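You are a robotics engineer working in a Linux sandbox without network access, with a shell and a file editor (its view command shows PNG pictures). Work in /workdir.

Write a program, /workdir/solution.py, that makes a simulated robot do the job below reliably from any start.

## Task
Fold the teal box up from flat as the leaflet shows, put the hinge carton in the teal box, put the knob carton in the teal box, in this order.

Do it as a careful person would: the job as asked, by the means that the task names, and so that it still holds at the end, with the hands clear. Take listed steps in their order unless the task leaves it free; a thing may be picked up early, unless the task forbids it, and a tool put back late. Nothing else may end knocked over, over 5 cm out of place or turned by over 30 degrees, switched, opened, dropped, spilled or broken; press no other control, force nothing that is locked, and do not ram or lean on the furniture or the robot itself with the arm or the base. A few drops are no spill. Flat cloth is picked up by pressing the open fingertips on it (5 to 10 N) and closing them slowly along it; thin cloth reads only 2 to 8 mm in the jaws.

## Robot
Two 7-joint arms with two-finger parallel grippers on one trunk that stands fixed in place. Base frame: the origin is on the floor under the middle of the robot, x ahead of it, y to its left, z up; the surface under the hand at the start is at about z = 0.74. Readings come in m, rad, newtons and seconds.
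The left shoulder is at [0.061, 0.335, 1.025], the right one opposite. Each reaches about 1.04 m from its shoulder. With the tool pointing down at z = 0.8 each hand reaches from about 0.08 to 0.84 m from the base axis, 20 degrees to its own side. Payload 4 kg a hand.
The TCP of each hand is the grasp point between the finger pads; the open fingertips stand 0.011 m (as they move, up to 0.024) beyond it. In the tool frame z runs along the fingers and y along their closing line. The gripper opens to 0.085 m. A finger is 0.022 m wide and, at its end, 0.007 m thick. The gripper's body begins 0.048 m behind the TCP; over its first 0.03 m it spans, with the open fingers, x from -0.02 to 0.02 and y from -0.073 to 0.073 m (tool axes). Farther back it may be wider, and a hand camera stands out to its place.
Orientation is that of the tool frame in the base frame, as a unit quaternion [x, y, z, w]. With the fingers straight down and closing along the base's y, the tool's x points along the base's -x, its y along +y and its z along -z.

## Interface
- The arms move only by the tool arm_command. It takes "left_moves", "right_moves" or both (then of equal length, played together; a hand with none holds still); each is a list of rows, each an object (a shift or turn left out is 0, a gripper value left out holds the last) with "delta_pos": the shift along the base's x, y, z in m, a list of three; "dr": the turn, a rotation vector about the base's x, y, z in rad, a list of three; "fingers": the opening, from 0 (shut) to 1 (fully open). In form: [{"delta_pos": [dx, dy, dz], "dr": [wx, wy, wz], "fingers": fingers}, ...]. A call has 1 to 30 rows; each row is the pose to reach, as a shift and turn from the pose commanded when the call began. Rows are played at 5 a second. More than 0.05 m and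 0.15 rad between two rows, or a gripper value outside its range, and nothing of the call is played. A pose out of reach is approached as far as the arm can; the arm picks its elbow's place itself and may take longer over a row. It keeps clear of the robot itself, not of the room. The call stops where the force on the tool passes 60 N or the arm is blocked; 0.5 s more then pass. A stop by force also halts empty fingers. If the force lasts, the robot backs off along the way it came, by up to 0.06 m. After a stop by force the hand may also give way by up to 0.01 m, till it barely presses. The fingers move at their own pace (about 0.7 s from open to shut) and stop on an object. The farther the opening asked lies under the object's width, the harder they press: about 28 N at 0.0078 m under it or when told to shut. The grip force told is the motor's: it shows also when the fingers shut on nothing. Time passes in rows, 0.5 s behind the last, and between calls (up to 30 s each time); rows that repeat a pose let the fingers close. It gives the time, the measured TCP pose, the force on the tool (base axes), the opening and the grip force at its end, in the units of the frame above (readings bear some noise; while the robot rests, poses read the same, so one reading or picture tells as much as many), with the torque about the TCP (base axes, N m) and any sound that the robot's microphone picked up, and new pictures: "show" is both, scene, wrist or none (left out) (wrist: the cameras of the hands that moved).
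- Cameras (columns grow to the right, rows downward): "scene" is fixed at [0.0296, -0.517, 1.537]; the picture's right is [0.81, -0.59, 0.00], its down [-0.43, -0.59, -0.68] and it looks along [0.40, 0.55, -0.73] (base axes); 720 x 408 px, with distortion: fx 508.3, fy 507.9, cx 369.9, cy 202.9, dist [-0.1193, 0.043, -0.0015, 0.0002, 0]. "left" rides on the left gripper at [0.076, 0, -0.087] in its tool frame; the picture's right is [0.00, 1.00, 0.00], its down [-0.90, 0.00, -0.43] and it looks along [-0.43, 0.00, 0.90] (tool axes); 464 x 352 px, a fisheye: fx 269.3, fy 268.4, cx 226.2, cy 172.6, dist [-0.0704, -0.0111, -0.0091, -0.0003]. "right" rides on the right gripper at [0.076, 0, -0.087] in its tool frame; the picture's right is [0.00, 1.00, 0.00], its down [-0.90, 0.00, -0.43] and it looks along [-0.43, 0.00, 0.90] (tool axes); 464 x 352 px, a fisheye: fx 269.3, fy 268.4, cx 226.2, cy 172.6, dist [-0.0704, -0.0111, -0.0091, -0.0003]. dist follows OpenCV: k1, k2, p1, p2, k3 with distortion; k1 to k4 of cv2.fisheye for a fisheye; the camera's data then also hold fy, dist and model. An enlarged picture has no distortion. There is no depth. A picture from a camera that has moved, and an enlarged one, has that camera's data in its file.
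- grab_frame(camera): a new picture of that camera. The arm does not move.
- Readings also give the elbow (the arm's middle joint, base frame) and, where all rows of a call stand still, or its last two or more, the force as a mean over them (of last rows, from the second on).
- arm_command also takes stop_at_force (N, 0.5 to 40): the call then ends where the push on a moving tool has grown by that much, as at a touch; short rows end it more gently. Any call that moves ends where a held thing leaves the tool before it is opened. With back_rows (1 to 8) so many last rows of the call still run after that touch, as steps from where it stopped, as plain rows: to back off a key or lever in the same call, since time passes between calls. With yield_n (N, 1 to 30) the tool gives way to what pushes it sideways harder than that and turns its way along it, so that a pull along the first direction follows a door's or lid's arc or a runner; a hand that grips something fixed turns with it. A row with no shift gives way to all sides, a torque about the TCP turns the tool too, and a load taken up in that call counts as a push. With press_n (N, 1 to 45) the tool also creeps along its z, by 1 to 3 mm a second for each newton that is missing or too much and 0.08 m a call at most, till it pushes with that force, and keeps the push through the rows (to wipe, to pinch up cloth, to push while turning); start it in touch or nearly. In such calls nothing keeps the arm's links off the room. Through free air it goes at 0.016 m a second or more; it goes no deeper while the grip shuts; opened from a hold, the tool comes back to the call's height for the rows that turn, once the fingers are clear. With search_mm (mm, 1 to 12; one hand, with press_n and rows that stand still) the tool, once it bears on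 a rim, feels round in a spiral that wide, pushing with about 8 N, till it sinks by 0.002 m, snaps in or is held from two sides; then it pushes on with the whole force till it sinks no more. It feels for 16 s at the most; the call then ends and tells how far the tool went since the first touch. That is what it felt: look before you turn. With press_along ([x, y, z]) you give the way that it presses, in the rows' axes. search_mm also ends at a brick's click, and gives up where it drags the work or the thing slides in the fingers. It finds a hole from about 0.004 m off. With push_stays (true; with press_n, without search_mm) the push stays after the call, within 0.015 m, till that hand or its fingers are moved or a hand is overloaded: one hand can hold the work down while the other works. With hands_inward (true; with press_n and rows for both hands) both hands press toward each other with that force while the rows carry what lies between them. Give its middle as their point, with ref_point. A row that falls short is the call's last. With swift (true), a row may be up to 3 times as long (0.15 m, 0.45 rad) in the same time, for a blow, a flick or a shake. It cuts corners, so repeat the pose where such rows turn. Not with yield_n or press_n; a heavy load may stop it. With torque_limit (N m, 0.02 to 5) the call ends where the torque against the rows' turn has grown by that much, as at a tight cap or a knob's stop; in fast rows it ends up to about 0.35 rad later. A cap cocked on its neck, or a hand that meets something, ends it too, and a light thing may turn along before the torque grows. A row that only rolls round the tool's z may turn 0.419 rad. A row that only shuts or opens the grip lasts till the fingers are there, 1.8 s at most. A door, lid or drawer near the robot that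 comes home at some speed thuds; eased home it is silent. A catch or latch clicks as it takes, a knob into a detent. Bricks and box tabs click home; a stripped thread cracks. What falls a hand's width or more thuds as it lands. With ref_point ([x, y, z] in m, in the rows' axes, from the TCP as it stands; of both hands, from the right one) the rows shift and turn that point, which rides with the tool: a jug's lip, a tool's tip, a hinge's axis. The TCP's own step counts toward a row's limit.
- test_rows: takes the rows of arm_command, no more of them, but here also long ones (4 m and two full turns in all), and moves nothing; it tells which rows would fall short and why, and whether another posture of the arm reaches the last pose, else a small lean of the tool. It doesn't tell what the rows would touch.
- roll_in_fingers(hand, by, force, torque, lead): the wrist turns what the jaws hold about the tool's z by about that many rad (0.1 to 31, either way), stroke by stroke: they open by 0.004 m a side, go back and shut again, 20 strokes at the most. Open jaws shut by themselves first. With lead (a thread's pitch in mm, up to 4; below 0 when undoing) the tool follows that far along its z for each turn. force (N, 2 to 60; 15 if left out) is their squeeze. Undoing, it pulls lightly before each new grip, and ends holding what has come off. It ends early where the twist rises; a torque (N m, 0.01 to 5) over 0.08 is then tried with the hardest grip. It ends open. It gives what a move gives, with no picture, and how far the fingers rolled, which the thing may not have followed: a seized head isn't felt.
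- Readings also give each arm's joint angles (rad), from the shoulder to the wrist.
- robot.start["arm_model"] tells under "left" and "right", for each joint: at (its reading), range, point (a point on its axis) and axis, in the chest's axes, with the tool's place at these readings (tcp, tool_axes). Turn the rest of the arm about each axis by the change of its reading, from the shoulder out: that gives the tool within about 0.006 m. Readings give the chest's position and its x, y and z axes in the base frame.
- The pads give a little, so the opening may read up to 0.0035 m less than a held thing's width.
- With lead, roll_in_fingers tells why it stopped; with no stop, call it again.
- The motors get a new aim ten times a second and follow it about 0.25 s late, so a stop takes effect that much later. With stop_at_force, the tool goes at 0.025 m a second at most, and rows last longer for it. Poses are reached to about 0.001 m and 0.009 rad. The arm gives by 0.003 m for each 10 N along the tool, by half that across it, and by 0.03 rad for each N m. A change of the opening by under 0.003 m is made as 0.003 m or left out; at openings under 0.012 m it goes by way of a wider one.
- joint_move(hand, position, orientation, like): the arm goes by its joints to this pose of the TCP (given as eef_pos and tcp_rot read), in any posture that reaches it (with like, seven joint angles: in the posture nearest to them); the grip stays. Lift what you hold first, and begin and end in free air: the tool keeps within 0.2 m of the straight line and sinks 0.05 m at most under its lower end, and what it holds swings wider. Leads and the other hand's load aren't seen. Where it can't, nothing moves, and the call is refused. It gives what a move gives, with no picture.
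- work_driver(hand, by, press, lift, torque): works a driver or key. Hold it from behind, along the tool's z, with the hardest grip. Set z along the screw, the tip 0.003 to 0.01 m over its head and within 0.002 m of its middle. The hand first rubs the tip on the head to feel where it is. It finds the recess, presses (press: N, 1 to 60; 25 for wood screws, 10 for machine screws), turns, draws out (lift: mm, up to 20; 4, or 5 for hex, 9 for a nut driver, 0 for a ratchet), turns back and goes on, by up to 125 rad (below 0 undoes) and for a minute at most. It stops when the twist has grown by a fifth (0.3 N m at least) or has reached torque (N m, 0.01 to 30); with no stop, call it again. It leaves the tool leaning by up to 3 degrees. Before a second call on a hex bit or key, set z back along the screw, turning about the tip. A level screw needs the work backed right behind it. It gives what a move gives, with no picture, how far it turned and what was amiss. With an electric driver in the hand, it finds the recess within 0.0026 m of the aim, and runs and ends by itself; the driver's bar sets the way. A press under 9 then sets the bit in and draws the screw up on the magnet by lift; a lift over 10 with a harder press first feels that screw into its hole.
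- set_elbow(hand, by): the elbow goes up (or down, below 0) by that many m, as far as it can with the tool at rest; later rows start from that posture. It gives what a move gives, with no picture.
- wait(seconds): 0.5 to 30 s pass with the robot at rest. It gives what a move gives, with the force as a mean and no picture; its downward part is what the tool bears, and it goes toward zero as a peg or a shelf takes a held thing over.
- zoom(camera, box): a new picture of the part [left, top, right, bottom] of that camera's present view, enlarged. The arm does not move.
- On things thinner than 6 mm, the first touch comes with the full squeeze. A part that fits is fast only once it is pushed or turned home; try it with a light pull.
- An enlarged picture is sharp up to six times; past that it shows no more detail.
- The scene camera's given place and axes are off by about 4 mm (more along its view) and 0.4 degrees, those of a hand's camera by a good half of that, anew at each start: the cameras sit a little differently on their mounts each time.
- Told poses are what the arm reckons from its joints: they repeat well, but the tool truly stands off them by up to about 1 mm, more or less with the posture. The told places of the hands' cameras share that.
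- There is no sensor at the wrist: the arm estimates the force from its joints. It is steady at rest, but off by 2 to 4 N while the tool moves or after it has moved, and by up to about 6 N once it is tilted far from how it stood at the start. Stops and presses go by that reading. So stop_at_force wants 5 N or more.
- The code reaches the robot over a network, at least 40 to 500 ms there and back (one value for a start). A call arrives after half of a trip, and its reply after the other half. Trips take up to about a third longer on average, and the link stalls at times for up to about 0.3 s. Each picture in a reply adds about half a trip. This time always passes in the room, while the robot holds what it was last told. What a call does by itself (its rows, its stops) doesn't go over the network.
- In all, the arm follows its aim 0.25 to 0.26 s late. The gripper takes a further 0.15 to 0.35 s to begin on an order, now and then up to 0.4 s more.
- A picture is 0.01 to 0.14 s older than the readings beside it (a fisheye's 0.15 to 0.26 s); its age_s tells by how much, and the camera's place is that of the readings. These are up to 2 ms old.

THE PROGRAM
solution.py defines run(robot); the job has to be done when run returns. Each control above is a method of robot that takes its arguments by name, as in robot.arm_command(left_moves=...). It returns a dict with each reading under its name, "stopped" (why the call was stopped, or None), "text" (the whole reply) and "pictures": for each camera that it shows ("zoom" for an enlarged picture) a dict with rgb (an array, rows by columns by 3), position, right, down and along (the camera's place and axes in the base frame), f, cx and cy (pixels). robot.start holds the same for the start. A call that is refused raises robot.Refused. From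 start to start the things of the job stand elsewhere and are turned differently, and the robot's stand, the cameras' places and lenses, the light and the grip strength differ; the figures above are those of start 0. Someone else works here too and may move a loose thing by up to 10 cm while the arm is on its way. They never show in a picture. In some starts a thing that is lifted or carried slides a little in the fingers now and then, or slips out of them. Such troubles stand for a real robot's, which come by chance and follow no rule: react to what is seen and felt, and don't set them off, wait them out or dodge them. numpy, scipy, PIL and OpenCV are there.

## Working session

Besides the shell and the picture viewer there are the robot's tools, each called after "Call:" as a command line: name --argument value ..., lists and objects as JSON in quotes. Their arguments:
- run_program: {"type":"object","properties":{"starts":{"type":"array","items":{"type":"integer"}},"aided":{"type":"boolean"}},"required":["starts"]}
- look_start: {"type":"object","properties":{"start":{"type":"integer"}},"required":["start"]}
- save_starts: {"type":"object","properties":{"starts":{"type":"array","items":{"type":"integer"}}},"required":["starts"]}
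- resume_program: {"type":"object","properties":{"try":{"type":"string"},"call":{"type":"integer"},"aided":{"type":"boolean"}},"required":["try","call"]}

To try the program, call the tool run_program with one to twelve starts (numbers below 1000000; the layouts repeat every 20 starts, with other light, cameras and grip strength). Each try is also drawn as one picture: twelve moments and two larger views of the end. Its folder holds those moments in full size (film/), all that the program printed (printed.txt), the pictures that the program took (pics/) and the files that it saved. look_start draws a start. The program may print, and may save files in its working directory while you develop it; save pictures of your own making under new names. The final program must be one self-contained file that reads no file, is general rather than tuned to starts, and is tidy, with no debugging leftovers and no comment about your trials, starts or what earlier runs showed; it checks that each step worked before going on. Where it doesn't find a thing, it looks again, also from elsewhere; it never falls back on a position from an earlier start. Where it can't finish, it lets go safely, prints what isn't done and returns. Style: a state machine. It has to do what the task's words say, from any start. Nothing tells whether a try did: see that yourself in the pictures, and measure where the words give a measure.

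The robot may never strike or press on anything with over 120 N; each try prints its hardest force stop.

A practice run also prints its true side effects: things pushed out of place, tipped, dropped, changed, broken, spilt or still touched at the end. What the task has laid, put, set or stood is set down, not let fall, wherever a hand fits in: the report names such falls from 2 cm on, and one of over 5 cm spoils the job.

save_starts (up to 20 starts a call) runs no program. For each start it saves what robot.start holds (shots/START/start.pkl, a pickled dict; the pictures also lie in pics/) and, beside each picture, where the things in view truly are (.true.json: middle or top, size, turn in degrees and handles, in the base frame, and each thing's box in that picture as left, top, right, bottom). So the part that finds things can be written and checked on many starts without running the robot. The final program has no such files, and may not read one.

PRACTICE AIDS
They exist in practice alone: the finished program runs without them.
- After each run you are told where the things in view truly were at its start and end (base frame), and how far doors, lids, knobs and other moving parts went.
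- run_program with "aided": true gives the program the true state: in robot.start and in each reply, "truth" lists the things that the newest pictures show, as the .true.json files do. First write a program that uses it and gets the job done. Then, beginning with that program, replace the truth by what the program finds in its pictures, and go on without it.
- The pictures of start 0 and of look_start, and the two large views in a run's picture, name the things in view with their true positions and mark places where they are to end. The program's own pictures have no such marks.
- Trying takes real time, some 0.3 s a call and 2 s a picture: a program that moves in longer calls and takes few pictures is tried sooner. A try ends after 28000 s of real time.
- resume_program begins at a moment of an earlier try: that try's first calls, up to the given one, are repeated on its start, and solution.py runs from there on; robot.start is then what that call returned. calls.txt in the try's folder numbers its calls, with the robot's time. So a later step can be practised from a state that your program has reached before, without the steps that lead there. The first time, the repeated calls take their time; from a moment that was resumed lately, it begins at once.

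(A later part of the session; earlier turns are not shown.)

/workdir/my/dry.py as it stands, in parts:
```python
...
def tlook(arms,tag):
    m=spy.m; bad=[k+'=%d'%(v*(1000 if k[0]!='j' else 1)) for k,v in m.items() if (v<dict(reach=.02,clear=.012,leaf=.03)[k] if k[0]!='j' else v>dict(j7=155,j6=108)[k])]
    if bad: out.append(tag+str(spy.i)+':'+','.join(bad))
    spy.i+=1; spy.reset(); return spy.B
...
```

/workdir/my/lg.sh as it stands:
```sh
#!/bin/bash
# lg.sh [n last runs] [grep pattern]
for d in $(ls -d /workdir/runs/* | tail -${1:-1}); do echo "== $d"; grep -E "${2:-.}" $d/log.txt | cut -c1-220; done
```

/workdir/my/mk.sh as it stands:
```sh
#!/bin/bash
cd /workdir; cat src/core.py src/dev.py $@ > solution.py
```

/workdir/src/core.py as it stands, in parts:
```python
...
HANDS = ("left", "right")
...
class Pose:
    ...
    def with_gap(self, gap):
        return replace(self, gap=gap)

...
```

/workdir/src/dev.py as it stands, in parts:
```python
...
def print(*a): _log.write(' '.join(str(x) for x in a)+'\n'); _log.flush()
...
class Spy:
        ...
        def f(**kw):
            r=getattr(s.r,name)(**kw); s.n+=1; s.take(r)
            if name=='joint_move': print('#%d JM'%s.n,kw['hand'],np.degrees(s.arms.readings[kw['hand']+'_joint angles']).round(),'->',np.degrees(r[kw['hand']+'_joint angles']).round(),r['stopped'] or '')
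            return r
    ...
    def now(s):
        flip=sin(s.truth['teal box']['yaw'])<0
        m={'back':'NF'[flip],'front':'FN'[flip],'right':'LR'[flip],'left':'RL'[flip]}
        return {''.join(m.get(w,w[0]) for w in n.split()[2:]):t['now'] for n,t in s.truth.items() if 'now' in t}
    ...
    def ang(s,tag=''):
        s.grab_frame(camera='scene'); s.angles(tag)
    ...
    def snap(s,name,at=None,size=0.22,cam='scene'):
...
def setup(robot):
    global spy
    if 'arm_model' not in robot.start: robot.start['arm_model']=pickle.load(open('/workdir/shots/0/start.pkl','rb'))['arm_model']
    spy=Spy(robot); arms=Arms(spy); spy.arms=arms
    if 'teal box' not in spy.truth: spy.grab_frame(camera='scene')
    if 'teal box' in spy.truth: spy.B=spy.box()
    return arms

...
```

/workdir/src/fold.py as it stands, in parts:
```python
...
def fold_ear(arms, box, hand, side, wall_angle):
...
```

Call:
run_program --starts '[0,7,9,6]' --aided true

```text
start 0: the program ran to its end; ended at 408 s after 213 calls; force stops 0; side effects: none; picture: runs/038_start0/film.png
truly, at the start (base frame, m): teal box middle [0.465, -0.081, 0.741], turned 47.0 degrees; hinge carton middle [0.482, 0.276, 0.754], turned 142.0 degrees; teal box inside top [0.462, -0.079, 0.743], turned 47.0 degrees; knob carton middle [0.379, -0.346, 0.754], turned -152.0 degrees; teal box left front ear middle [0.444, -0.246, 0.741], turned to 0.0 degrees (shut 90.0, open 0.0); teal box left wall top middle [0.346, -0.209, 0.741], turned to 0.0 degrees (shut 90.0, open 0.0); teal box left outer wall middle [0.37, -0.184, 0.741], turned to 0.0 degrees (shut 90.0, open 0.0); teal box left inner wall middle [0.323, -0.234, 0.741], turned to 0.0 degrees (shut 90.0, open 0.0);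 teal box right back ear middle [0.486, 0.083, 0.741], turned to 0.0 degrees (shut 90.0, open 0.0); teal box front wall middle [0.537, -0.148, 0.741], turned to 0.0 degrees (shut 90.0, open 0.0); teal box back wall middle [0.393, -0.014, 0.741], turned to 0.0 degrees (shut 90.0, open 0.0); teal box right outer wall middle [0.561, 0.021, 0.741], turned to 0.0 degrees (shut 90.0, open 0.0); teal box right wall top middle [0.584, 0.047, 0.741], turned to 0.0 degrees (shut 90.0, open 0.0); teal box right inner wall middle [0.608, 0.072, 0.741], turned to 0.0 degrees (shut 90.0, open 0.0); teal box left back ear middle [0.302, -0.114, 0.741], turned to 0.0 degrees (shut 90.0, open 0.0); teal box right front ear middle [0.628, -0.049, 0.741], turned to 0.0 degrees (shut 90.0, open 0.0)
truly, at the end (base frame, m): teal box middle [0.463, -0.074, 0.742], turned 55.0 degrees; hinge carton middle [0.482, 0.276, 0.754], turned 142.0 degrees; teal box inside top [0.46, -0.072, 0.743], turned 55.0 degrees; knob carton middle [0.379, -0.346, 0.754], turned -152.0 degrees; teal box left wall top middle [0.402, -0.16, 0.805], turned to 81.0 degrees (shut 90.0, open 0.0); teal box left outer wall middle [0.401, -0.163, 0.773], turned to 89.6 degrees (shut 90.0, open 0.0); teal box right back ear middle [0.494, 0.038, 0.773], turned to 80.6 degrees (shut 90.0, open 0.0); teal box left inner wall middle [0.405, -0.157, 0.775], turned to 98.2 degrees (shut 90.0, open 0.0); teal box left back ear middle [0.371, -0.138, 0.773], turned to 89.6 degrees (shut 90.0, open 0.0); teal box left front ear middle [0.434, -0.182, 0.773], turned to 89.6 degrees (shut 90.0, open 0.0); teal box right front ear middle [0.594, -0.002, 0.772], turned to 3.5 degrees (shut 90.0, open 0.0); teal box right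 inner wall middle [0.581, 0.094, 0.757], turned to 29.4 degrees (shut 90.0, open 0.0); teal box right wall top middle [0.563, 0.069, 0.742], turned to -0.1 degrees (shut 90.0, open 0.0); teal box right outer wall middle [0.543, 0.04, 0.742], turned to -0.0 degrees (shut 90.0, open 0.0); teal box back wall middle [0.407, -0.035, 0.773], turned to 87.4 degrees (shut 90.0, open 0.0); teal box front wall middle [0.518, -0.113, 0.773], turned to 87.4 degrees (shut 90.0, open 0.0)
truly, parts that move: teal box left front ear turns from 90 (shut) to 0 (open) degrees: 0 at the start, -18.5 to 155.4 on the way, 89.6 at the end; teal box left wall top turns from 90 (shut) to 0 (open) degrees: 0 at the start, -0.1 to 82.3 on the way, 81 at the end; teal box left outer wall turns from 90 (shut) to 0 (open) degrees: 0 at the start, -0.2 to 90.4 on the way, 89.6 at the end; teal box left inner wall turns from 90 (shut) to 0 (open) degrees: 0 at the start, 0 to 124 on the way, 98.2 at the end; teal box right back ear turns from 90 (shut) to 0 (open) degrees: 0 at the start, -20.4 to 161.5 on the way, 80.6 at the end; teal box front wall turns from 90 (shut) to 0 (open) degrees: 0 at the start, 0 to 143 on the way, 87.4 at the end; teal box back wall turns from 90 (shut) to 0 (open) degrees: 0 at the start, 0 to 143.7 on the way, 87.4 at the end; teal box right outer wall turns from 90 (shut) to 0 (open) degrees: 0 at the start, 0 to 2.6 on the way, -0 at the end

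start 7: the program ran to its end; ended at 181 s after 84 calls; force stops 1, the hardest at 60 N; side effects: kit box is still touched; kit box front is still touched; picture: runs/038_start7/film.png
truly, at the start (base frame, m): teal box middle [0.575, -0.023, 0.741], turned 64.0 degrees; hinge carton middle [0.582, 0.307, 0.754], turned -123.0 degrees; teal box inside top [0.572, -0.021, 0.743], turned 64.0 degrees; knob carton middle [0.457, -0.455, 0.754], turned 162.0 degrees; teal box left front ear middle [0.604, -0.187, 0.741], turned to 0.0 degrees (shut 90.0, open 0.0); teal box left inner wall middle [0.484, -0.211, 0.741], turned to 0.0 degrees (shut 90.0, open 0.0); teal box left wall top middle [0.499, -0.18, 0.741], turned to 0.0 degrees (shut 90.0, open 0.0); teal box left outer wall middle [0.514, -0.149, 0.741], turned to 0.0 degrees (shut 90.0, open 0.0); teal box left back ear middle [0.429, -0.102, 0.741], turned to 0.0 degrees (shut 90.0, open 0.0); teal box back wall middle [0.487, 0.02, 0.741], turned to 0.0 degrees (shut 90.0, open 0.0); teal box right back ear middle [0.547, 0.14, 0.741], turned to 0.0 degrees (shut 90.0, open 0.0); teal box front wall middle [0.664, -0.066, 0.741], turned to 0.0 degrees (shut 90.0, open 0.0); leaflet middle [0.859, -0.151, 0.873], turned -104.0 degrees; teal box right outer wall middle [0.636, 0.103, 0.741], turned to 0.0 degrees (shut 90.0, open 0.0); teal box right wall top middle [0.651, 0.134, 0.741], turned to 0.0 degrees (shut 90.0, open 0.0); teal box right inner wall middle [0.666, 0.165, 0.741], turned to 0.0 degrees (shut 90.0, open 0.0)
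truly, at the end (base frame, m): teal box middle [0.557, -0.019, 0.741], turned 70.0 degrees; hinge carton middle [0.582, 0.307, 0.754], turned -123.0 degrees; teal box inside top [0.554, -0.018, 0.743], turned 70.0 degrees; knob carton middle [0.457, -0.455, 0.754], turned 162.0 degrees; teal box right front ear middle [0.659, 0.088, 0.771], turned to 5.4 degrees (shut 90.0, open 0.0); teal box front wall middle [0.617, -0.04, 0.773], turned to 96.6 degrees (shut 90.0, open 0.0); teal box back wall middle [0.486, 0.006, 0.772], turned to 74.0 degrees (shut 90.0, open 0.0); teal box right outer wall middle [0.604, 0.113, 0.742], turned to 0.0 degrees (shut 90.0, open 0.0); teal box left outer wall middle [0.511, -0.151, 0.742], turned to 0.4 degrees (shut 90.0, open 0.0); teal box right back ear middle [0.55, 0.097, 0.779], turned to 85.2 degrees (shut 90.0, open 0.0); teal box right wall top middle [0.616, 0.146, 0.742], turned to 1.0 degrees (shut 90.0, open 0.0); teal box left front ear middle [0.574, -0.168, 0.772], turned to -5.1 degrees (shut 90.0, open 0.0); teal box left back ear middle [0.441, -0.121, 0.77], turned to -0.7 degrees (shut 90.0, open 0.0); teal box left wall top middle [0.499, -0.184, 0.742], turned to 0.4 degrees (shut 90.0, open 0.0); teal box right inner wall middle [0.627, 0.178, 0.742], turned to 0.3 degrees (shut 90.0, open 0.0); teal box left inner wall middle [0.487, -0.216, 0.742], turned to -0.0 degrees (shut 90.0, open 0.0)
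truly, parts that move: teal box left front ear turns from 90 (shut) to 0 (open) degrees: 0 at the start, -16.9 to 0 on the way, -5.1 at the end; teal box left inner wall turns from 90 (shut) to 0 (open) degrees: 0 at the start, 0 to 0 on the way, -0 at the end; teal box left wall top turns from 90 (shut) to 0 (open) degrees: 0 at the start, 0 to 0.4 on the way, 0.4 at the end; teal box left outer wall turns from 90 (shut) to 0 (open) degrees: 0 at the start, 0 to 0.4 on the way, 0.4 at the end; teal box left back ear turns from 90 (shut) to 0 (open) degrees: 0 at the start, -14.5 to 0 on the way, -0.7 at the end; teal box back wall turns from 90 (shut) to 0 (open) degrees: 0 at the start, 0 to 141.8 on the way, 74 at the end; teal box right back ear turns from 90 (shut) to 0 (open) degrees: 0 at the start, -14.5 to 165.3 on the way, 85.2 at the end; teal box front wall turns from 90 (shut) to 0 (open) degrees: 0 at the start, 0 to 142.5 on the way, 96.6 at the end

start 9: the program ran to its end; ended at 3 s after 1 calls; force stops 0; side effects: none; picture: runs/038_start9/film.png
truly, at the start (base frame, m): teal box middle [0.376, -0.121, 0.741], turned -130.0 degrees; hinge carton middle [0.273, 0.245, 0.754], turned 158.0 degrees; teal box inside top [0.379, -0.123, 0.743], turned -130.0 degrees; knob carton middle [0.554, -0.412, 0.754], turned 138.0 degrees; teal box right back ear middle [0.363, -0.286, 0.741], turned to 0.0 degrees (shut 90.0, open 0.0); teal box left front ear middle [0.389, 0.045, 0.741], turned to 0.0 degrees (shut 90.0, open 0.0); teal box back wall middle [0.451, -0.184, 0.741], turned to 0.0 degrees (shut 90.0, open 0.0); teal box left outer wall middle [0.467, -0.014, 0.741], turned to 0.0 degrees (shut 90.0, open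 0.0); teal box front wall middle [0.301, -0.057, 0.741], turned to 0.0 degrees (shut 90.0, open 0.0); teal box left wall top middle [0.489, 0.013, 0.741], turned to 0.0 degrees (shut 90.0, open 0.0); teal box left inner wall middle [0.511, 0.039, 0.741], turned to 0.0 degrees (shut 90.0, open 0.0); teal box left back ear middle [0.537, -0.08, 0.741], turned to 0.0 degrees (shut 90.0, open 0.0); teal box right outer wall middle [0.286, -0.228, 0.741], turned to 0.0 degrees (shut 90.0, open 0.0); teal box right wall top middle [0.264, -0.254, 0.741], turned to 0.0 degrees (shut 90.0, open 0.0); leaflet middle [0.722, -0.061, 0.873], turned -82.0 degrees; teal box right inner wall middle [0.241, -0.281, 0.741], turned to 0.0 degrees (shut 90.0, open 0.0)
truly, at the end (base frame, m): teal box middle [0.376, -0.121, 0.741], turned -130.0 degrees; hinge carton middle [0.273, 0.245, 0.754], turned 158.0 degrees; teal box inside top [0.379, -0.123, 0.743], turned -130.0 degrees; knob carton middle [0.554, -0.412, 0.754], turned 138.0 degrees; teal box right back ear middle [0.363, -0.286, 0.741], turned to 0.0 degrees (shut 90.0, open 0.0); teal box left front ear middle [0.389, 0.045, 0.741], turned to 0.0 degrees (shut 90.0, open 0.0); teal box back wall middle [0.451, -0.184, 0.741], turned to 0.0 degrees (shut 90.0, open 0.0); teal box left outer wall middle [0.467, -0.014, 0.741], turned to 0.0 degrees (shut 90.0, open 0.0); teal box front wall middle [0.301, -0.057, 0.741], turned to 0.0 degrees (shut 90.0, open 0.0); teal box left wall top middle [0.489, 0.013, 0.741], turned to 0.0 degrees (shut 90.0, open 0.0); teal box left inner wall middle [0.511, 0.039, 0.741], turned to 0.0 degrees (shut 90.0, open 0.0); teal box left back ear middle [0.537, -0.08, 0.741], turned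 to 0.0 degrees (shut 90.0, open 0.0); teal box right outer wall middle [0.286, -0.228, 0.741], turned to 0.0 degrees (shut 90.0, open 0.0); teal box right wall top middle [0.264, -0.254, 0.741], turned to 0.0 degrees (shut 90.0, open 0.0); leaflet middle [0.722, -0.061, 0.873], turned -82.0 degrees; teal box right inner wall middle [0.241, -0.281, 0.741], turned to 0.0 degrees (shut 90.0, open 0.0)
truly, parts that move: teal box right back ear turns from 90 (shut) to 0 (open) degrees: 0 at the start, 0 to 0 on the way, 0 at the end; teal box left front ear turns from 90 (shut) to 0 (open) degrees: 0 at the start, 0 to 0 on the way, 0 at the end; teal box back wall turns from 90 (shut) to 0 (open) degrees: 0 at the start, 0 to 0 on the way, 0 at the end; teal box left outer wall turns from 90 (shut) to 0 (open) degrees: 0 at the start, 0 to 0 on the way, 0 at the end; teal box front wall turns from 90 (shut) to 0 (open) degrees: 0 at the start, 0 to 0 on the way, 0 at the end; teal box left wall top turns from 90 (shut) to 0 (open) degrees: 0 at the start, 0 to 0 on the way, 0 at the end; teal box left inner wall turns from 90 (shut) to 0 (open) degrees: 0 at the start, 0 to 0 on the way, 0 at the end; teal box left back ear turns from 90 (shut) to 0 (open) degrees: 0 at the start, 0 to 0 on the way, 0 at the end

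start 6: the program ran to its end; ended at 4 s after 1 calls; force stops 0; side effects: none; picture: runs/038_start6/film.png
truly, at the start (base frame, m): teal box middle [0.562, 0.113, 0.741], turned -119.0 degrees; hinge carton middle [0.572, 0.388, 0.754], turned -83.0 degrees; teal box inside top [0.565, 0.111, 0.743], turned -119.0 degrees; knob carton middle [0.686, -0.31, 0.754], turned 40.0 degrees; teal box left front ear middle [0.543, 0.278, 0.741], turned to 0.0 degrees (shut 90.0, open 0.0); teal box left outer wall middle [0.63, 0.236, 0.741], turned to 0.0 degrees (shut 90.0, open 0.0); teal box left wall top middle [0.647, 0.266, 0.741], turned to 0.0 degrees (shut 90.0, open 0.0); teal box front wall middle [0.476, 0.161, 0.741], turned to 0.0 degrees (shut 90.0, open 0.0); teal box left inner wall middle [0.663, 0.296, 0.741], turned to 0.0 degrees (shut 90.0, open 0.0); teal box left back ear middle [0.712, 0.184, 0.741], turned to 0.0 degrees (shut 90.0, open 0.0); teal box back wall middle [0.647, 0.066, 0.741], turned to 0.0 degrees (shut 90.0, open 0.0); teal box right front ear middle [0.412, 0.042, 0.741], turned to 0.0 degrees (shut 90.0, open 0.0); teal box right outer wall middle [0.494, -0.009, 0.741], turned to 0.0 degrees (shut 90.0, open 0.0); teal box right wall top middle [0.477, -0.04, 0.741], turned to 0.0 degrees (shut 90.0, open 0.0); leaflet middle [0.856, 0.092, 0.873], turned -90.0 degrees; teal box right back ear middle [0.581, -0.052, 0.741], turned to 0.0 degrees (shut 90.0, open 0.0)
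truly, at the end (base frame, m): teal box middle [0.562, 0.113, 0.741], turned -119.0 degrees; hinge carton middle [0.572, 0.388, 0.754], turned -83.0 degrees; teal box inside top [0.565, 0.111, 0.743], turned -119.0 degrees; knob carton middle [0.686, -0.31, 0.754], turned 40.0 degrees; teal box left front ear middle [0.543, 0.278, 0.741], turned to 0.0 degrees (shut 90.0, open 0.0); teal box left outer wall middle [0.63, 0.236, 0.741], turned to 0.0 degrees (shut 90.0, open 0.0); teal box left wall top middle [0.647, 0.266, 0.741], turned to 0.0 degrees (shut 90.0, open 0.0); teal box front wall middle [0.476, 0.161, 0.741], turned to 0.0 degrees (shut 90.0, open 0.0); teal box left inner wall middle [0.663, 0.296, 0.741], turned to 0.0 degrees (shut 90.0, open 0.0); teal box left back ear middle [0.712, 0.184, 0.741], turned to 0.0 degrees (shut 90.0, open 0.0); teal box back wall middle [0.647, 0.066, 0.741], turned to 0.0 degrees (shut 90.0, open 0.0); teal box right front ear middle [0.412, 0.042, 0.741], turned to 0.0 degrees (shut 90.0, open 0.0); teal box right outer wall middle [0.494, -0.009, 0.741], turned to 0.0 degrees (shut 90.0, open 0.0); teal box right wall top middle [0.477, -0.04, 0.741], turned to 0.0 degrees (shut 90.0, open 0.0); leaflet middle [0.856, 0.092, 0.873], turned -90.0 degrees; teal box right back ear middle [0.581, -0.052, 0.741], turned to 0.0 degrees (shut 90.0, open 0.0)
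truly, parts that move: teal box left front ear turns from 90 (shut) to 0 (open) degrees: 0 at the start, 0 to 0 on the way, 0 at the end; teal box left outer wall turns from 90 (shut) to 0 (open) degrees: 0 at the start, 0 to 0 on the way, 0 at the end; teal box left wall top turns from 90 (shut) to 0 (open) degrees: 0 at the start, 0 to 0 on the way, 0 at the end; teal box front wall turns from 90 (shut) to 0 (open) degrees: 0 at the start, 0 to 0 on the way, 0 at the end; teal box left inner wall turns from 90 (shut) to 0 (open) degrees: 0 at the start, 0 to 0 on the way, 0 at the end; teal box left back ear turns from 90 (shut) to 0 (open) degrees: 0 at the start, 0 to 0 on the way, 0 at the end; teal box back wall turns from 90 (shut) to 0 (open) degrees: 0 at the start, 0 to 0 on the way, 0 at the end; teal box right front ear turns from 90 (shut) to 0 (open) degrees: 0 at the start, 0 to 0 on the way, 0 at the end
```

```bash
cd /workdir && for s in 0 7 9 6; do echo == $s; cut -c1-200 runs/038_start$s/log.txt; done
```

```text
== 0
  > LOOK flat #7 d0,0,-0.0 
((0, 22, 25), 'right')
depth=18.0 missing -2.6
  > LOOK bit #22 d0,-3,-0.0  Fw=19
(18, 'right')
  > LOOK wall #37 d0,1,-0.0  Fw=84 LFe=-7 RFe=-7
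((0, 22, 25), 'left')
depth=18.0 missing -1.7
  > LOOK bit #52 d-1,1,-0.0  Fw=82 LFe=-7 Nw=16 RFe=-7
(18, 'left')
  > LOOK wall #65 d0,-1,-1.0  Fw=82 LFe=-7 LNe=-8 Nw=85 RFe=-7 RNe=-8
  > LOOK ear #77 d1,-4,-2.0  Fw=82 LFe=-7 LNe=86 Nw=76 RFe=-7 RNe=-8
#82 l:70,-43,33.9 e0,0,1 F-1,0,2 r:-24,23,2.6 e0,3,8 F-4,3,21 c7
#83 l:147,-40,33.5 e0,0,0 F-5,-2,1 r:-24,23,2.6 e1,3,8 F-4,3,22 c11
  > LOOK ear #89 d0,15,8.0  Fw=84 LFe=3 LNe=85 Nw=76 RFe=-7 RNe=-8
  > LOOK ear #101 d0,-2,1.0  Fw=84 LFe=3 LNe=85 Nw=75 RFe=-7 RNe=83
  > LOOK ear #113 d0,0,-0.0  Fw=73 LFe=3 LNe=85 Nw=75 RFe=79 RNe=83
depth=14.9 missing 0.6
  > LOOK endbit #128 d0,0,-0.0  Fw=73 LFe=4 LNe=85 Liw=27 Nw=75 RFe=79 RNe=83
side -1 tilt 10
  > half d0,0,-0.0  Fw=73 LFe=4 LNe=85 Liw=30 Lwt=-1 Nw=75 RFe=79 RNe=83
  > press gap 0.006 F 27 d0,4,1.0  Fw=85 LFe=4 LNe=82 Liw=30 Nw=92 RFe=78 RNe=81
  > press gap 0.009 F 26 d-1,9,3.0  Fw=84 LFe=4 LNe=81 Liw=30 Nw=92 RFe=78 RNe=81
  > press gap 0.003 F 21 d-1,9,3.0  Fw=84 LFe=4 LNe=81 Liw=30 Nw=89 RFe=78 RNe=81
  > press gap 0.007 F 21 d-1,11,3.0  Fw=84 LFe=4 LNe=81 Liw=30 Nw=89 RFe=78 RNe=81
  > press gap 0.009 F 21 d-1,11,3.0  Fw=84 LFe=4 LNe=81 Liw=30 Nw=89 RFe=78 RNe=81
  > LOOK end #173 d-1,11,3.0  Fw=84 LFe=4 LNe=81 Liw=30 Nw=85 RFe=78 RNe=81
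depth=15.3 missing 0.2
  > LOOK endbit #188 d2,-1,-1.0  Fw=84 LFe=4 LNe=81 Liw=30 Nw=85 RFe=78 RNe=81 Riw=26
side 1 tilt 10
  > half d5,-3,-1.0  Fw=80 LFe=4 LNe=81 Liw=30 Nw=82 RFe=88 RNe=89 Riw=105 Row=85 Rwt=11
  > press gap 0.006 F 48 d0,-9,-0.0  Fw=84 LFe=4 LNe=81 Liw=29 Nw=84 RFe=90 RNe=90 Riw=102 Row=90 Rwt=78
#204 r:-104,23,18.2 e0,-1,1 F0,-2,5 o9.6  heard: click, click
  > LOOK end #213 d0,-11,-0.0  Fw=87 LFe=4 LNe=81 Liw=29 Nw=87 RFe=90 RNe=90 Riw=98 Row=90 Rwt=81
== 7
  > LOOK flat #7 d0,0,-0.0 
((0, 22, 25), 'right')
depth=18.0 missing -1.0
  > LOOK bit #22 d0,-1,-1.0  Fw=19
(18, 'right')
#28 l:43,19,2.7 e0,-1,13 F1,5,23 r:-41,-37,36.7 e-1,-5,7 F-3,-7,9 c11
  > LOOK wall #37 d0,0,0.0  Fw=84 LFe=-5 RFe=-5
((0, 22, 25), 'left')
depth=26.1 missing -2.2
  > LOOK bit #54 d0,4,0.0  Fw=83 LFe=-5 Nw=17 RFe=-5
(18, 'left')
  > LOOK wall #67 d0,-3,-1.0  Fw=83 LFe=-5 LNe=-1 Nw=84 RFe=-5 RNe=-1
  > LOOK ear #79 d-1,-5,-3.0  Fw=83 LFe=-5 LNe=85 Nw=74 RFe=-5 RNe=-1
#84 l:93,-34,41.9 e23,8,9 F0,-2,2 c7 stops so far: 1, the hardest at 60 N stopped in row 17 (right hand): the force on the tool passed its limit at 60 N (the readings are from after th
EXC Setback('stopped in row 17 (right hand): the force on the tool passed its limit at 60 N (the readings are from after the stop); the commanded pose is now the measured one') [('go', 593), ('fold_ea
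== 9
#1 l:113,95,301.7 e0,0,0 F-1,-1,1 o85.2 r:-90,-291,227.0 e0,0,0 F0,-1,0 o85.2  right hand out of reach, approached as far as the arm can: row 9 (row 9: joint 6, 7 at its end (1 is at the sh
EXC Setback('a pose was out of reach') [('go', 586), ('move', 179)]
== 6
#1 l:134,131,223.7 e0,0,0 F-1,1,-2 o85.2 r:-683,-245,319.9 e0,1,0 F-1,-1,0 o85.2  right hand out of reach, approached as far as the arm can: row 12 (row 12: joint 6, 7 at its end (1 is at the 
EXC Setback('a pose was out of reach') [('go', 586), ('move', 179)]
```

```bash
cd /workdir && cat runs/038_start9/joints.txt runs/038_start6/joints.txt; grep -n "" runs/038_start9/calls.txt | head; python3 - <<'E'
import pickle,numpy as np
for s in range(20):
    d=pickle.load(open(f'shots/{s}/start.pkl','rb'))
    print(s,[ (np.round(d[h+'_eef_pos'],2).tolist(),np.degrees(d[h+'_joint angles']).round().astype(int).tolist()) for h in('left','right')])
print(np.degrees(d['arm_model']['left']['range']).round(),np.degrees(d['arm_model']['right']['range']).round())
E
sed -n 78,86p runs/038_start7/joints.txt; grep -n "#8[0-9] " runs/038_start7/joints.txt
```

```text
#1 42 18 -2 83 0 78 115 E15,24,142 | 32 72 117 86 -72 117 -175 E40,-12,114
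#1 -29 34 -56 89 29 72 118 E25,45,137 | 3 58 113 75 -61 117 -175 E42,-32,124
1:1 2.5 s arm_command
0 [([0.45, 0.1, 1.07], [15, 21, -24, 77, 9, 83, 142]), ([0.46, -0.29, 1.04], [-44, 38, -86, 91, 38, 87, 137])]
1 [([0.42, 0.18, 1.08], [-5, 15, -37, 86, 9, 82, 148]), ([0.42, -0.2, 1.08], [-29, 22, -71, 88, 21, 85, 137])]
2 [([0.46, 0.29, 1.04], [134, -47, 81, 94, 46, 94, 127]), ([0.53, -0.09, 1.01], [10, 36, -31, 69, 18, 80, 141])]
3 [([0.52, 0.17, 1.03], [-4, 30, -39, 76, 19, 80, 145]), ([0.51, -0.2, 1.03], [-14, 30, -50, 80, 23, 80, 144])]
4 [([0.51, 0.19, 1.04], [-7, 28, -39, 78, 17, 80, 148]), ([0.52, -0.17, 1.01], [-5, 31, -41, 79, 21, 78, 143])]
5 [([0.49, 0.24, 0.99], [-14, 25, -37, 91, 16, 70, 153]), ([0.49, -0.23, 1.02], [-25, 32, -63, 86, 29, 79, 141])]
6 [([0.51, 0.29, 0.97], [-33, 38, -65, 89, 35, 75, 144]), ([0.45, -0.6, 1.07], [-21, 23, 23, 74, -9, 84, -137])]
7 [([0.45, 0.11, 1.05], [6, 23, -36, 81, 14, 80, 138]), ([0.56, -0.27, 0.98], [-25, 43, -60, 78, 37, 80, 145])]
8 [([0.53, 0.13, 0.99], [6, 33, -30, 76, 16, 76, 144]), ([0.53, -0.33, 0.97], [-36, 39, -63, 87, 35, 76, 150])]
9 [([0.38, 0.03, 1.05], [40, 18, -5, 84, 2, 78, 135]), ([0.54, -0.38, 0.98], [33, 41, 71, 86, -38, 81, -141])]
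10 [([0.51, 0.37, 1.05], [33, 27, 61, 84, -23, 83, -152]), ([0.44, -0.13, 1.07], [0, 21, -41, 81, 14, 82, 139])]
11 [([0.43, 0.16, 1.07], [-4, 17, -38, 86, 11, 81, 145]), ([0.5, -0.21, 1.02], [-19, 31, -55, 84, 26, 78, 142])]
12 [([0.45, 0.31, 1.04], [-47, 30, -78, 93, 30, 82, 146]), ([0.44, -0.14, 1.07], [-2, 19, -39, 84, 12, 81, 142])]
13 [([0.49, 0.24, 1.07], [-3, 19, -21, 81, 7, 81, 162]), ([0.42, -0.18, 1.08], [-14, 17, -48, 87, 13, 82, 145])]
14 [([0.5, 0.36, 1.03], [39, 28, 68, 89, -27, 81, -149]), ([0.52, -0.16, 0.98], [-6, 35, -45, 82, 25, 73, 140])]
15 [([0.51, 0.37, 1.0], [-45, 40, -74, 87, 39, 82, 150]), ([0.45, -0.08, 1.03], [14, 24, -27, 81, 11, 78, 138])]
16 [([0.52, 0.36, 0.98], [-44, 48, -82, 88, 48, 85, 141]), ([0.43, -0.15, 1.06], [-4, 19, -41, 86, 13, 80, 142])]
17 [([0.49, 0.36, 1.02], [41, 30, 70, 90, -28, 80, -148]), ([0.44, -0.13, 1.08], [3, 21, -36, 80, 12, 83, 141])]
18 [([0.44, 0.14, 1.08], [-2, 20, -41, 81, 13, 84, 141]), ([0.57, -0.34, 0.99], [29, 36, 53, 79, -29, 79, -156])]
19 [([0.51, 0.37, 1.03], [-46, 39, -75, 84, 37, 85, 152]), ([0.45, -0.09, 1.04], [12, 24, -29, 81, 12, 78, 138])]
[[-175.  175.]
 [-126.  126.]
 [-175.  175.]
 [   2.  145.]
 [-175.  175.]
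 [-117.  117.]
 [-175.  175.]] [[-175.  175.]
 [-126.  126.]
 [-175.  175.]
 [   2.  145.]
 [-175.  175.]
 [-117.  117.]
 [-175.  175.]]
2:#84 15 56 -22 65 23 53 145 E39,23,125 | 20 47 -10 92 2 30 -60 E35,-22,130
```

View /workdir/runs/038_start7/film.png

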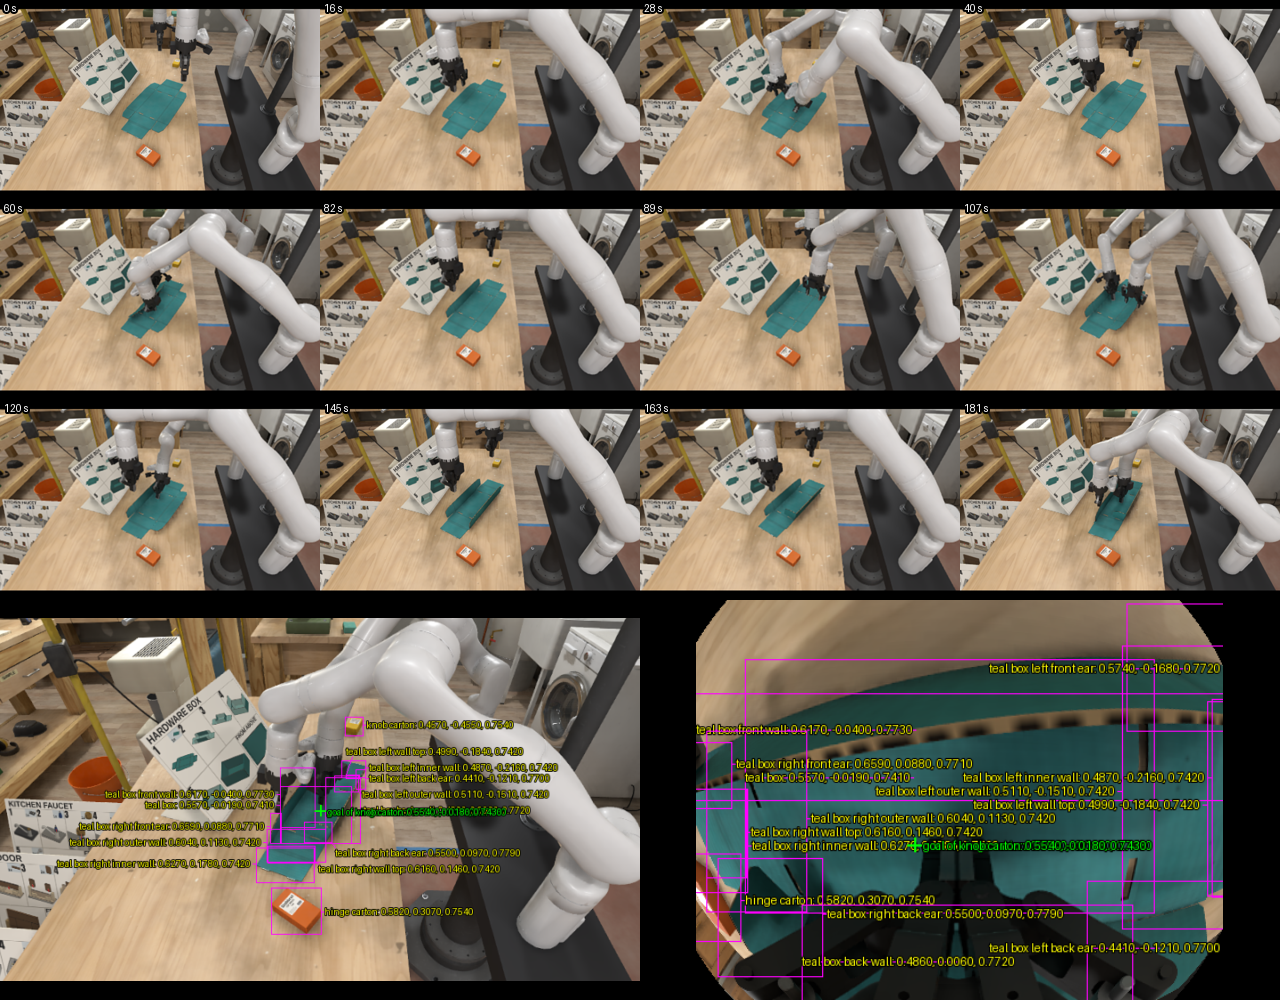

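```bash
cd /workdir && cat > my/e2.py <<'E'
def run(robot):
    arms=setup(robot); box=spy.B; spy.verbose=True; spy.fine=True
    for h in HANDS: arms.aim[h]=arms.aim[h].with_gap(0)
    try: go(arms,box)
    except Exception as e:
        import traceback; print('EXC',repr(e),[ (f.name,f.lineno) for f in traceback.extract_tb(e.__traceback__)][1:])
def go(arms,box):
    box=tlook(arms,'x')
    mv=arms.move
    def move(**k):
        p=k.get('left')
        if p and len(p)==17:
            for i,q in enumerate(p[:8]):
                mv(left=[q]); spy.ang('a%d'%i)
                if i in (1,4): spy.snap('w',cam='left'); spy.snap('s',size=.15)
            raise RuntimeError
        return mv(**k)
    arms.move=move
    fold_ear(arms,box,'left',-1,spy.now()['Fw'])
E
my/mk.sh src/fold.py my/e2.py; sed -n 75,79p runs/038_start0/calls.txt
```

```text
75 158.7 s grab_frame
76 158.9 s grab_frame
77 159.1 s grab_frame
78 164.3 s arm_command
79 166.8 s arm_command
```

Call:
resume_program --try "038_start0" --call 77 --aided true

```text
start 0: the program ran to its end; ended at 160 s after 3 calls; force stops 0; side effects: none; picture: runs/039_start0/film.png
truly, at the start (base frame, m): teal box middle [0.465, -0.081, 0.741], turned 47.0 degrees; hinge carton middle [0.482, 0.276, 0.754], turned 142.0 degrees; teal box inside top [0.462, -0.079, 0.743], turned 47.0 degrees; knob carton middle [0.379, -0.346, 0.754], turned -152.0 degrees; teal box left front ear middle [0.444, -0.246, 0.741], turned to 0.0 degrees (shut 90.0, open 0.0); teal box left wall top middle [0.346, -0.209, 0.741], turned to 0.0 degrees (shut 90.0, open 0.0); teal box left outer wall middle [0.37, -0.184, 0.741], turned to 0.0 degrees (shut 90.0, open 0.0); teal box left inner wall middle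 [0.323, -0.234, 0.741], turned to 0.0 degrees (shut 90.0, open 0.0); teal box right back ear middle [0.486, 0.083, 0.741], turned to 0.0 degrees (shut 90.0, open 0.0); teal box front wall middle [0.537, -0.148, 0.741], turned to 0.0 degrees (shut 90.0, open 0.0); teal box back wall middle [0.393, -0.014, 0.741], turned to 0.0 degrees (shut 90.0, open 0.0); teal box right outer wall middle [0.561, 0.021, 0.741], turned to 0.0 degrees (shut 90.0, open 0.0); teal box right wall top middle [0.584, 0.047, 0.741], turned to 0.0 degrees (shut 90.0, open 0.0); teal box right inner wall middle [0.608, 0.072, 0.741], turned to 0.0 degrees (shut 90.0, open 0.0); teal box left back ear middle [0.302, -0.114, 0.741], turned to 0.0 degrees (shut 90.0, open 0.0); teal box right front ear middle [0.628, -0.049, 0.741], turned to 0.0 degrees (shut 90.0, open 0.0)
truly, at the end (base frame, m): teal box middle [0.469, -0.085, 0.741], turned 44.0 degrees; hinge carton middle [0.482, 0.276, 0.754], turned 142.0 degrees; teal box inside top [0.466, -0.082, 0.743], turned 44.0 degrees; knob carton middle [0.379, -0.346, 0.754], turned -152.0 degrees; teal box right back ear middle [0.515, 0.023, 0.778], turned to 85.5 degrees (shut 90.0, open 0.0); teal box left front ear middle [0.424, -0.232, 0.771], turned to -6.7 degrees (shut 90.0, open 0.0); teal box right front ear middle [0.617, -0.044, 0.771], turned to -6.7 degrees (shut 90.0, open 0.0); teal box left back ear middle [0.318, -0.122, 0.77], turned to -8.1 degrees (shut 90.0, open 0.0); teal box right wall top middle [0.595, 0.037, 0.742], turned to 0.1 degrees (shut 90.0, open 0.0); teal box left wall top middle [0.344, -0.206, 0.742], turned to -0.0 degrees (shut 90.0, open 0.0); teal box right outer wall middle [0.57, 0.013, 0.742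], turned to 0.0 degrees (shut 90.0, open 0.0); teal box left outer wall middle [0.369, -0.182, 0.742], turned to 0.0 degrees (shut 90.0, open 0.0); teal box right inner wall middle [0.619, 0.061, 0.742], turned to 0.0 degrees (shut 90.0, open 0.0); teal box left inner wall middle [0.319, -0.23, 0.742], turned to -0.0 degrees (shut 90.0, open 0.0); leaflet middle [0.781, 0.004, 0.873], turned -92.0 degrees; teal box back wall middle [0.417, -0.031, 0.772], turned to 75.6 degrees (shut 90.0, open 0.0)
truly, parts that move: teal box left front ear turns from 90 (shut) to 0 (open) degrees: 0 at the start, -18.5 to 0 on the way, -6.7 at the end; teal box left wall top turns from 90 (shut) to 0 (open) degrees: 0 at the start, 0 to 0 on the way, -0 at the end; teal box left outer wall turns from 90 (shut) to 0 (open) degrees: 0 at the start, 0 to 0 on the way, 0 at the end; teal box left inner wall turns from 90 (shut) to 0 (open) degrees: 0 at the start, 0 to 0 on the way, -0 at the end; teal box right back ear turns from 90 (shut) to 0 (open) degrees: 0 at the start, -20.4 to 161.5 on the way, 85.5 at the end; teal box front wall turns from 90 (shut) to 0 (open) degrees: 0 at the start, 0 to 143 on the way, 82.1 at the end; teal box back wall turns from 90 (shut) to 0 (open) degrees: 0 at the start, 0 to 143.7 on the way, 75.6 at the end; teal box right outer wall turns from 90 (shut) to 0 (open) degrees: 0 at the start, 0 to 0 on the way, 0 at the end
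```

```bash
cd /workdir && my/lg.sh; python3 - <<'E'
import pickle,glob
for f in sorted(glob.glob('runs/039_start0/look*.pkl')):
    d=pickle.load(open(f,'rb')); print(d['now'])
E
```

```text
== /workdir/runs/039_start0
  > LOOK x #3 d0,0,-0.0  LFe=-6.7 LNe=85.5 Nw=75.6 RFe=-6.7 RNe=-8.1
EXC KeyError('Fw') [('go', 598)]
{'LNe': 85.5, 'RFe': -6.7, 'LFe': -6.7, 'RNe': -8.1, 'Lwt': 0.1, 'Rwt': -0.0, 'Low': 0.0, 'Row': 0.0, 'Liw': 0.0, 'Riw': -0.0, 'Nw': 75.6}
```

```bash
cd /workdir && sed -i "s/spy.now()\['Fw'\]/82/; s/    box=tlook(arms,'x')/    pass/" my/e2.py && my/mk.sh src/fold.py my/e2.py
```

```text
(no output)
```

Call:
resume_program --try "038_start0" --call 77 --aided true

```text
start 0: the program ran to its end; ended at 181 s after 25 calls; force stops 0; side effects: kit box is still touched; kit box right front ear is still touched; picture: runs/040_start0/film.png
truly, at the start (base frame, m): teal box middle [0.465, -0.081, 0.741], turned 47.0 degrees; hinge carton middle [0.482, 0.276, 0.754], turned 142.0 degrees; teal box inside top [0.462, -0.079, 0.743], turned 47.0 degrees; knob carton middle [0.379, -0.346, 0.754], turned -152.0 degrees; teal box left front ear middle [0.444, -0.246, 0.741], turned to 0.0 degrees (shut 90.0, open 0.0); teal box left wall top middle [0.346, -0.209, 0.741], turned to 0.0 degrees (shut 90.0, open 0.0); teal box left outer wall middle [0.37, -0.184, 0.741], turned to 0.0 degrees (shut 90.0, open 0.0); teal box left inner wall middle [0.323, -0.234, 0.741], turned to 0.0 degrees (shut 90.0, open 0.0); teal box right back ear middle [0.486, 0.083, 0.741], turned to 0.0 degrees (shut 90.0, open 0.0); teal box front wall middle [0.537, -0.148, 0.741], turned to 0.0 degrees (shut 90.0, open 0.0); teal box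 back wall middle [0.393, -0.014, 0.741], turned to 0.0 degrees (shut 90.0, open 0.0); teal box right outer wall middle [0.561, 0.021, 0.741], turned to 0.0 degrees (shut 90.0, open 0.0); teal box right wall top middle [0.584, 0.047, 0.741], turned to 0.0 degrees (shut 90.0, open 0.0); teal box right inner wall middle [0.608, 0.072, 0.741], turned to 0.0 degrees (shut 90.0, open 0.0); teal box left back ear middle [0.302, -0.114, 0.741], turned to 0.0 degrees (shut 90.0, open 0.0); teal box right front ear middle [0.628, -0.049, 0.741], turned to 0.0 degrees (shut 90.0, open 0.0)
truly, at the end (base frame, m): teal box middle [0.465, -0.079, 0.744], turned 48.0 degrees; hinge carton middle [0.482, 0.276, 0.754], turned 142.0 degrees; teal box inside top [0.462, -0.076, 0.745], turned 48.0 degrees; knob carton middle [0.379, -0.346, 0.754], turned -152.0 degrees; teal box right front ear middle [0.589, -0.013, 0.772], turned to 23.1 degrees (shut 90.0, open 0.0); teal box back wall middle [0.41, -0.029, 0.774], turned to 75.6 degrees (shut 90.0, open 0.0); teal box right outer wall middle [0.559, 0.025, 0.744], turned to -5.3 degrees (shut 90.0, open 0.0); teal box front wall middle [0.508, -0.118, 0.774], turned to 105.6 degrees (shut 90.0, open 0.0); teal box right wall top middle [0.583, 0.051, 0.741], turned to 4.0 degrees (shut 90.0, open 0.0); teal box right back ear middle [0.504, 0.03, 0.783], turned to 85.4 degrees (shut 90.0, open 0.0); teal box right inner wall middle [0.606, 0.076, 0.741], turned to 0.1 degrees (shut 90.0, open 0.0); teal box left outer wall middle [0.371, -0.182, 0.741], turned to 1.2 degrees (shut 90.0, open 0.0); teal box left back ear middle [0.317, -0.126, 0.769], turned to -8.1 degrees (shut 90.0, open 0.0); teal box left front ear middle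 [0.42, -0.22, 0.771], turned to -6.7 degrees (shut 90.0, open 0.0); teal box left wall top middle [0.348, -0.208, 0.742], turned to -0.0 degrees (shut 90.0, open 0.0); leaflet middle [0.781, 0.004, 0.873], turned -92.0 degrees
truly, parts that move: teal box left front ear turns from 90 (shut) to 0 (open) degrees: 0 at the start, -6.7 to 0 on the way, -6.7 at the end; teal box left wall top turns from 90 (shut) to 0 (open) degrees: 0 at the start, 0 to 0 on the way, -0 at the end; teal box left outer wall turns from 90 (shut) to 0 (open) degrees: 0 at the start, 0 to 1.2 on the way, 1.2 at the end; teal box left inner wall turns from 90 (shut) to 0 (open) degrees: 0 at the start, 0 to 0 on the way, -0 at the end; teal box right back ear turns from 90 (shut) to 0 (open) degrees: 0 at the start, 0 to 85.5 on the way, 85.4 at the end; teal box front wall turns from 90 (shut) to 0 (open) degrees: 0 at the start, 0 to 105.6 on the way, 105.6 at the end; teal box back wall turns from 90 (shut) to 0 (open) degrees: 0 at the start, 0 to 75.6 on the way, 75.6 at the end; teal box right outer wall turns from 90 (shut) to 0 (open) degrees: 0 at the start, -5.3 to 0 on the way, -5.3 at the end
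```

```bash
cd /workdir && my/lg.sh; cat my/sheet.py; python3 my/sheet.py - 2
```

```text
== /workdir/runs/040_start0
#1 l:169,9,219.7 e1,0,1 F-3,0,-2 
#2 r:-24,20,13.4 e1,0,-1 F0,-1,1 
#3 r:-24,20,2.6 e1,0,9 F-5,-1,21 
#4 l:144,-109,26.2 e0,0,1 F-3,0,-1 r:-24,20,2.6 e1,0,9 F-4,-1,21 
#5 l:147,-84,28.4 e1,0,1 F-2,-2,0 r:-24,20,2.6 e1,0,9 F-4,-1,21 
  > a0 d0,0,-0.0  Fw=86.1 LFe=4.0 LNe=85.5 Nw=75.6 RFe=-6.7 RNe=-8.1
#7 l:148,-77,29.5 e0,0,1 F-2,-3,0 r:-24,20,2.6 e1,0,9 F-4,-1,21 
  > a1 d0,0,-0.0  Fw=89.5 LFe=8.7 LNe=85.5 Nw=75.6 RFe=-6.7 RNe=-8.1
  > w d0,0,-0.0  Fw=89.5 LFe=8.7 LNe=85.5 Nw=75.6 RFe=-6.7 RNe=-8.1
  > s d0,0,-0.0  Fw=89.7 LFe=8.7 LNe=85.5 Nw=75.6 RFe=-6.7 RNe=-8.1
#12 l:149,-70,30.0 e0,0,1 F-2,-2,0 r:-24,20,2.6 e1,0,9 F-4,-1,22 
  > a2 d0,0,-0.0  Fw=94.5 LFe=11.2 LNe=85.5 Nw=75.6 RFe=-6.7 RNe=-8.1
#14 l:148,-63,31.6 e1,-1,1 F-2,-3,-2 r:-24,20,2.6 e1,0,9 F-5,-1,21 
  > a3 d1,1,-0.0  Fw=96.4 LFe=16.6 LNe=85.5 Nw=75.6 RFe=-6.7 RNe=-8.1
#16 l:149,-56,32.3 e4,-1,1 F1,-5,-1 r:-23,22,2.9 e2,2,9 F-4,2,21 
  > a4 d1,3,2.0  Fw=98.4 LFe=16.8 LNe=85.5 Low=-0.7 Lwt=0.6 Nw=75.6 RFe=-6.7 RNe=-8.1
  > w d1,3,2.0  Fw=98.4 LFe=16.8 LNe=85.5 Low=-0.7 Lwt=0.6 Nw=75.6 RFe=-6.7 RNe=-8.1
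  > s d1,3,2.0  Fw=98.4 LFe=16.9 LNe=85.5 Low=-0.7 Lwt=0.6 Nw=75.6 RFe=-6.7 RNe=-8.1
#20 l:147,-49,34.1 e5,-1,2 F2,-6,0 r:-22,23,3.1 e2,3,9 F-3,3,21 
  > a5 d3,6,3.0  Fw=98.2 LFe=19.6 LNe=85.4 Low=-1.1 Lwt=1.1 Nw=75.6 RFe=-6.7 RNe=-8.1
#22 l:146,-45,35.9 e8,-3,3 F7,-8,0 r:-22,23,3.9 e2,4,10 F-4,3,23 
  > a6 d3,6,3.0 tilt1 Fw=101.6 LFe=22.7 LNe=85.4 Low=-3.2 Lwt=2.5 Nw=75.6 RFe=-6.7 RNe=-8.1 Row=0.7
#24 l:143,-40,37.8 e11,-4,4 F8,-8,0 r:-23,24,4.3 e1,4,10 F-5,5,24 
  > a7 d2,6,4.0 tilt1 Fw=105.6 LFe=23.0 LNe=85.4 Low=-5.3 Lwt=4.0 Nw=75.6 RFe=-6.7 RNe=-8.1 Row=1.2
EXC RuntimeError() [('go', 598), ('fold_ear', 478), ('move', 595)]
import sys,glob,cv2,numpy as np,os
d=sorted(glob.glob('/workdir/runs/*'))[-1] if len(sys.argv)<2 or sys.argv[1]=='-' else glob.glob(f'/workdir/runs/{sys.argv[1]}*')[0]
cols=int(sys.argv[2]) if len(sys.argv)>2 else 2
pat=sys.argv[3] if len(sys.argv)>3 else 's[0-9]*.png'
fs=sorted(glob.glob(d+'/'+pat))
if len(sys.argv)>4: fs=eval('fs['+sys.argv[4]+']')
W=1440//max(cols,2); ims=[]
for f in fs:
    im=cv2.imread(f); h=int(W*0.58); s=min(W/im.shape[1],h/im.shape[0]); im=cv2.resize(im,None,fx=s,fy=s,interpolation=cv2.INTER_AREA)
    o=np.zeros((h,W,3),np.uint8); o[:im.shape[0],:im.shape[1]]=im[:h,:W]
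    cv2.putText(o,os.path.basename(f)[:-4],(4,16),0,0.5,(0,0,255),2); ims.append(o)
while len(ims)%cols: ims.append(np.zeros_like(ims[0]))
cv2.imwrite('/workdir/my/a.png',np.vstack([np.hstack(ims[i:i+cols]) for i in range(0,len(ims),cols)]))
```

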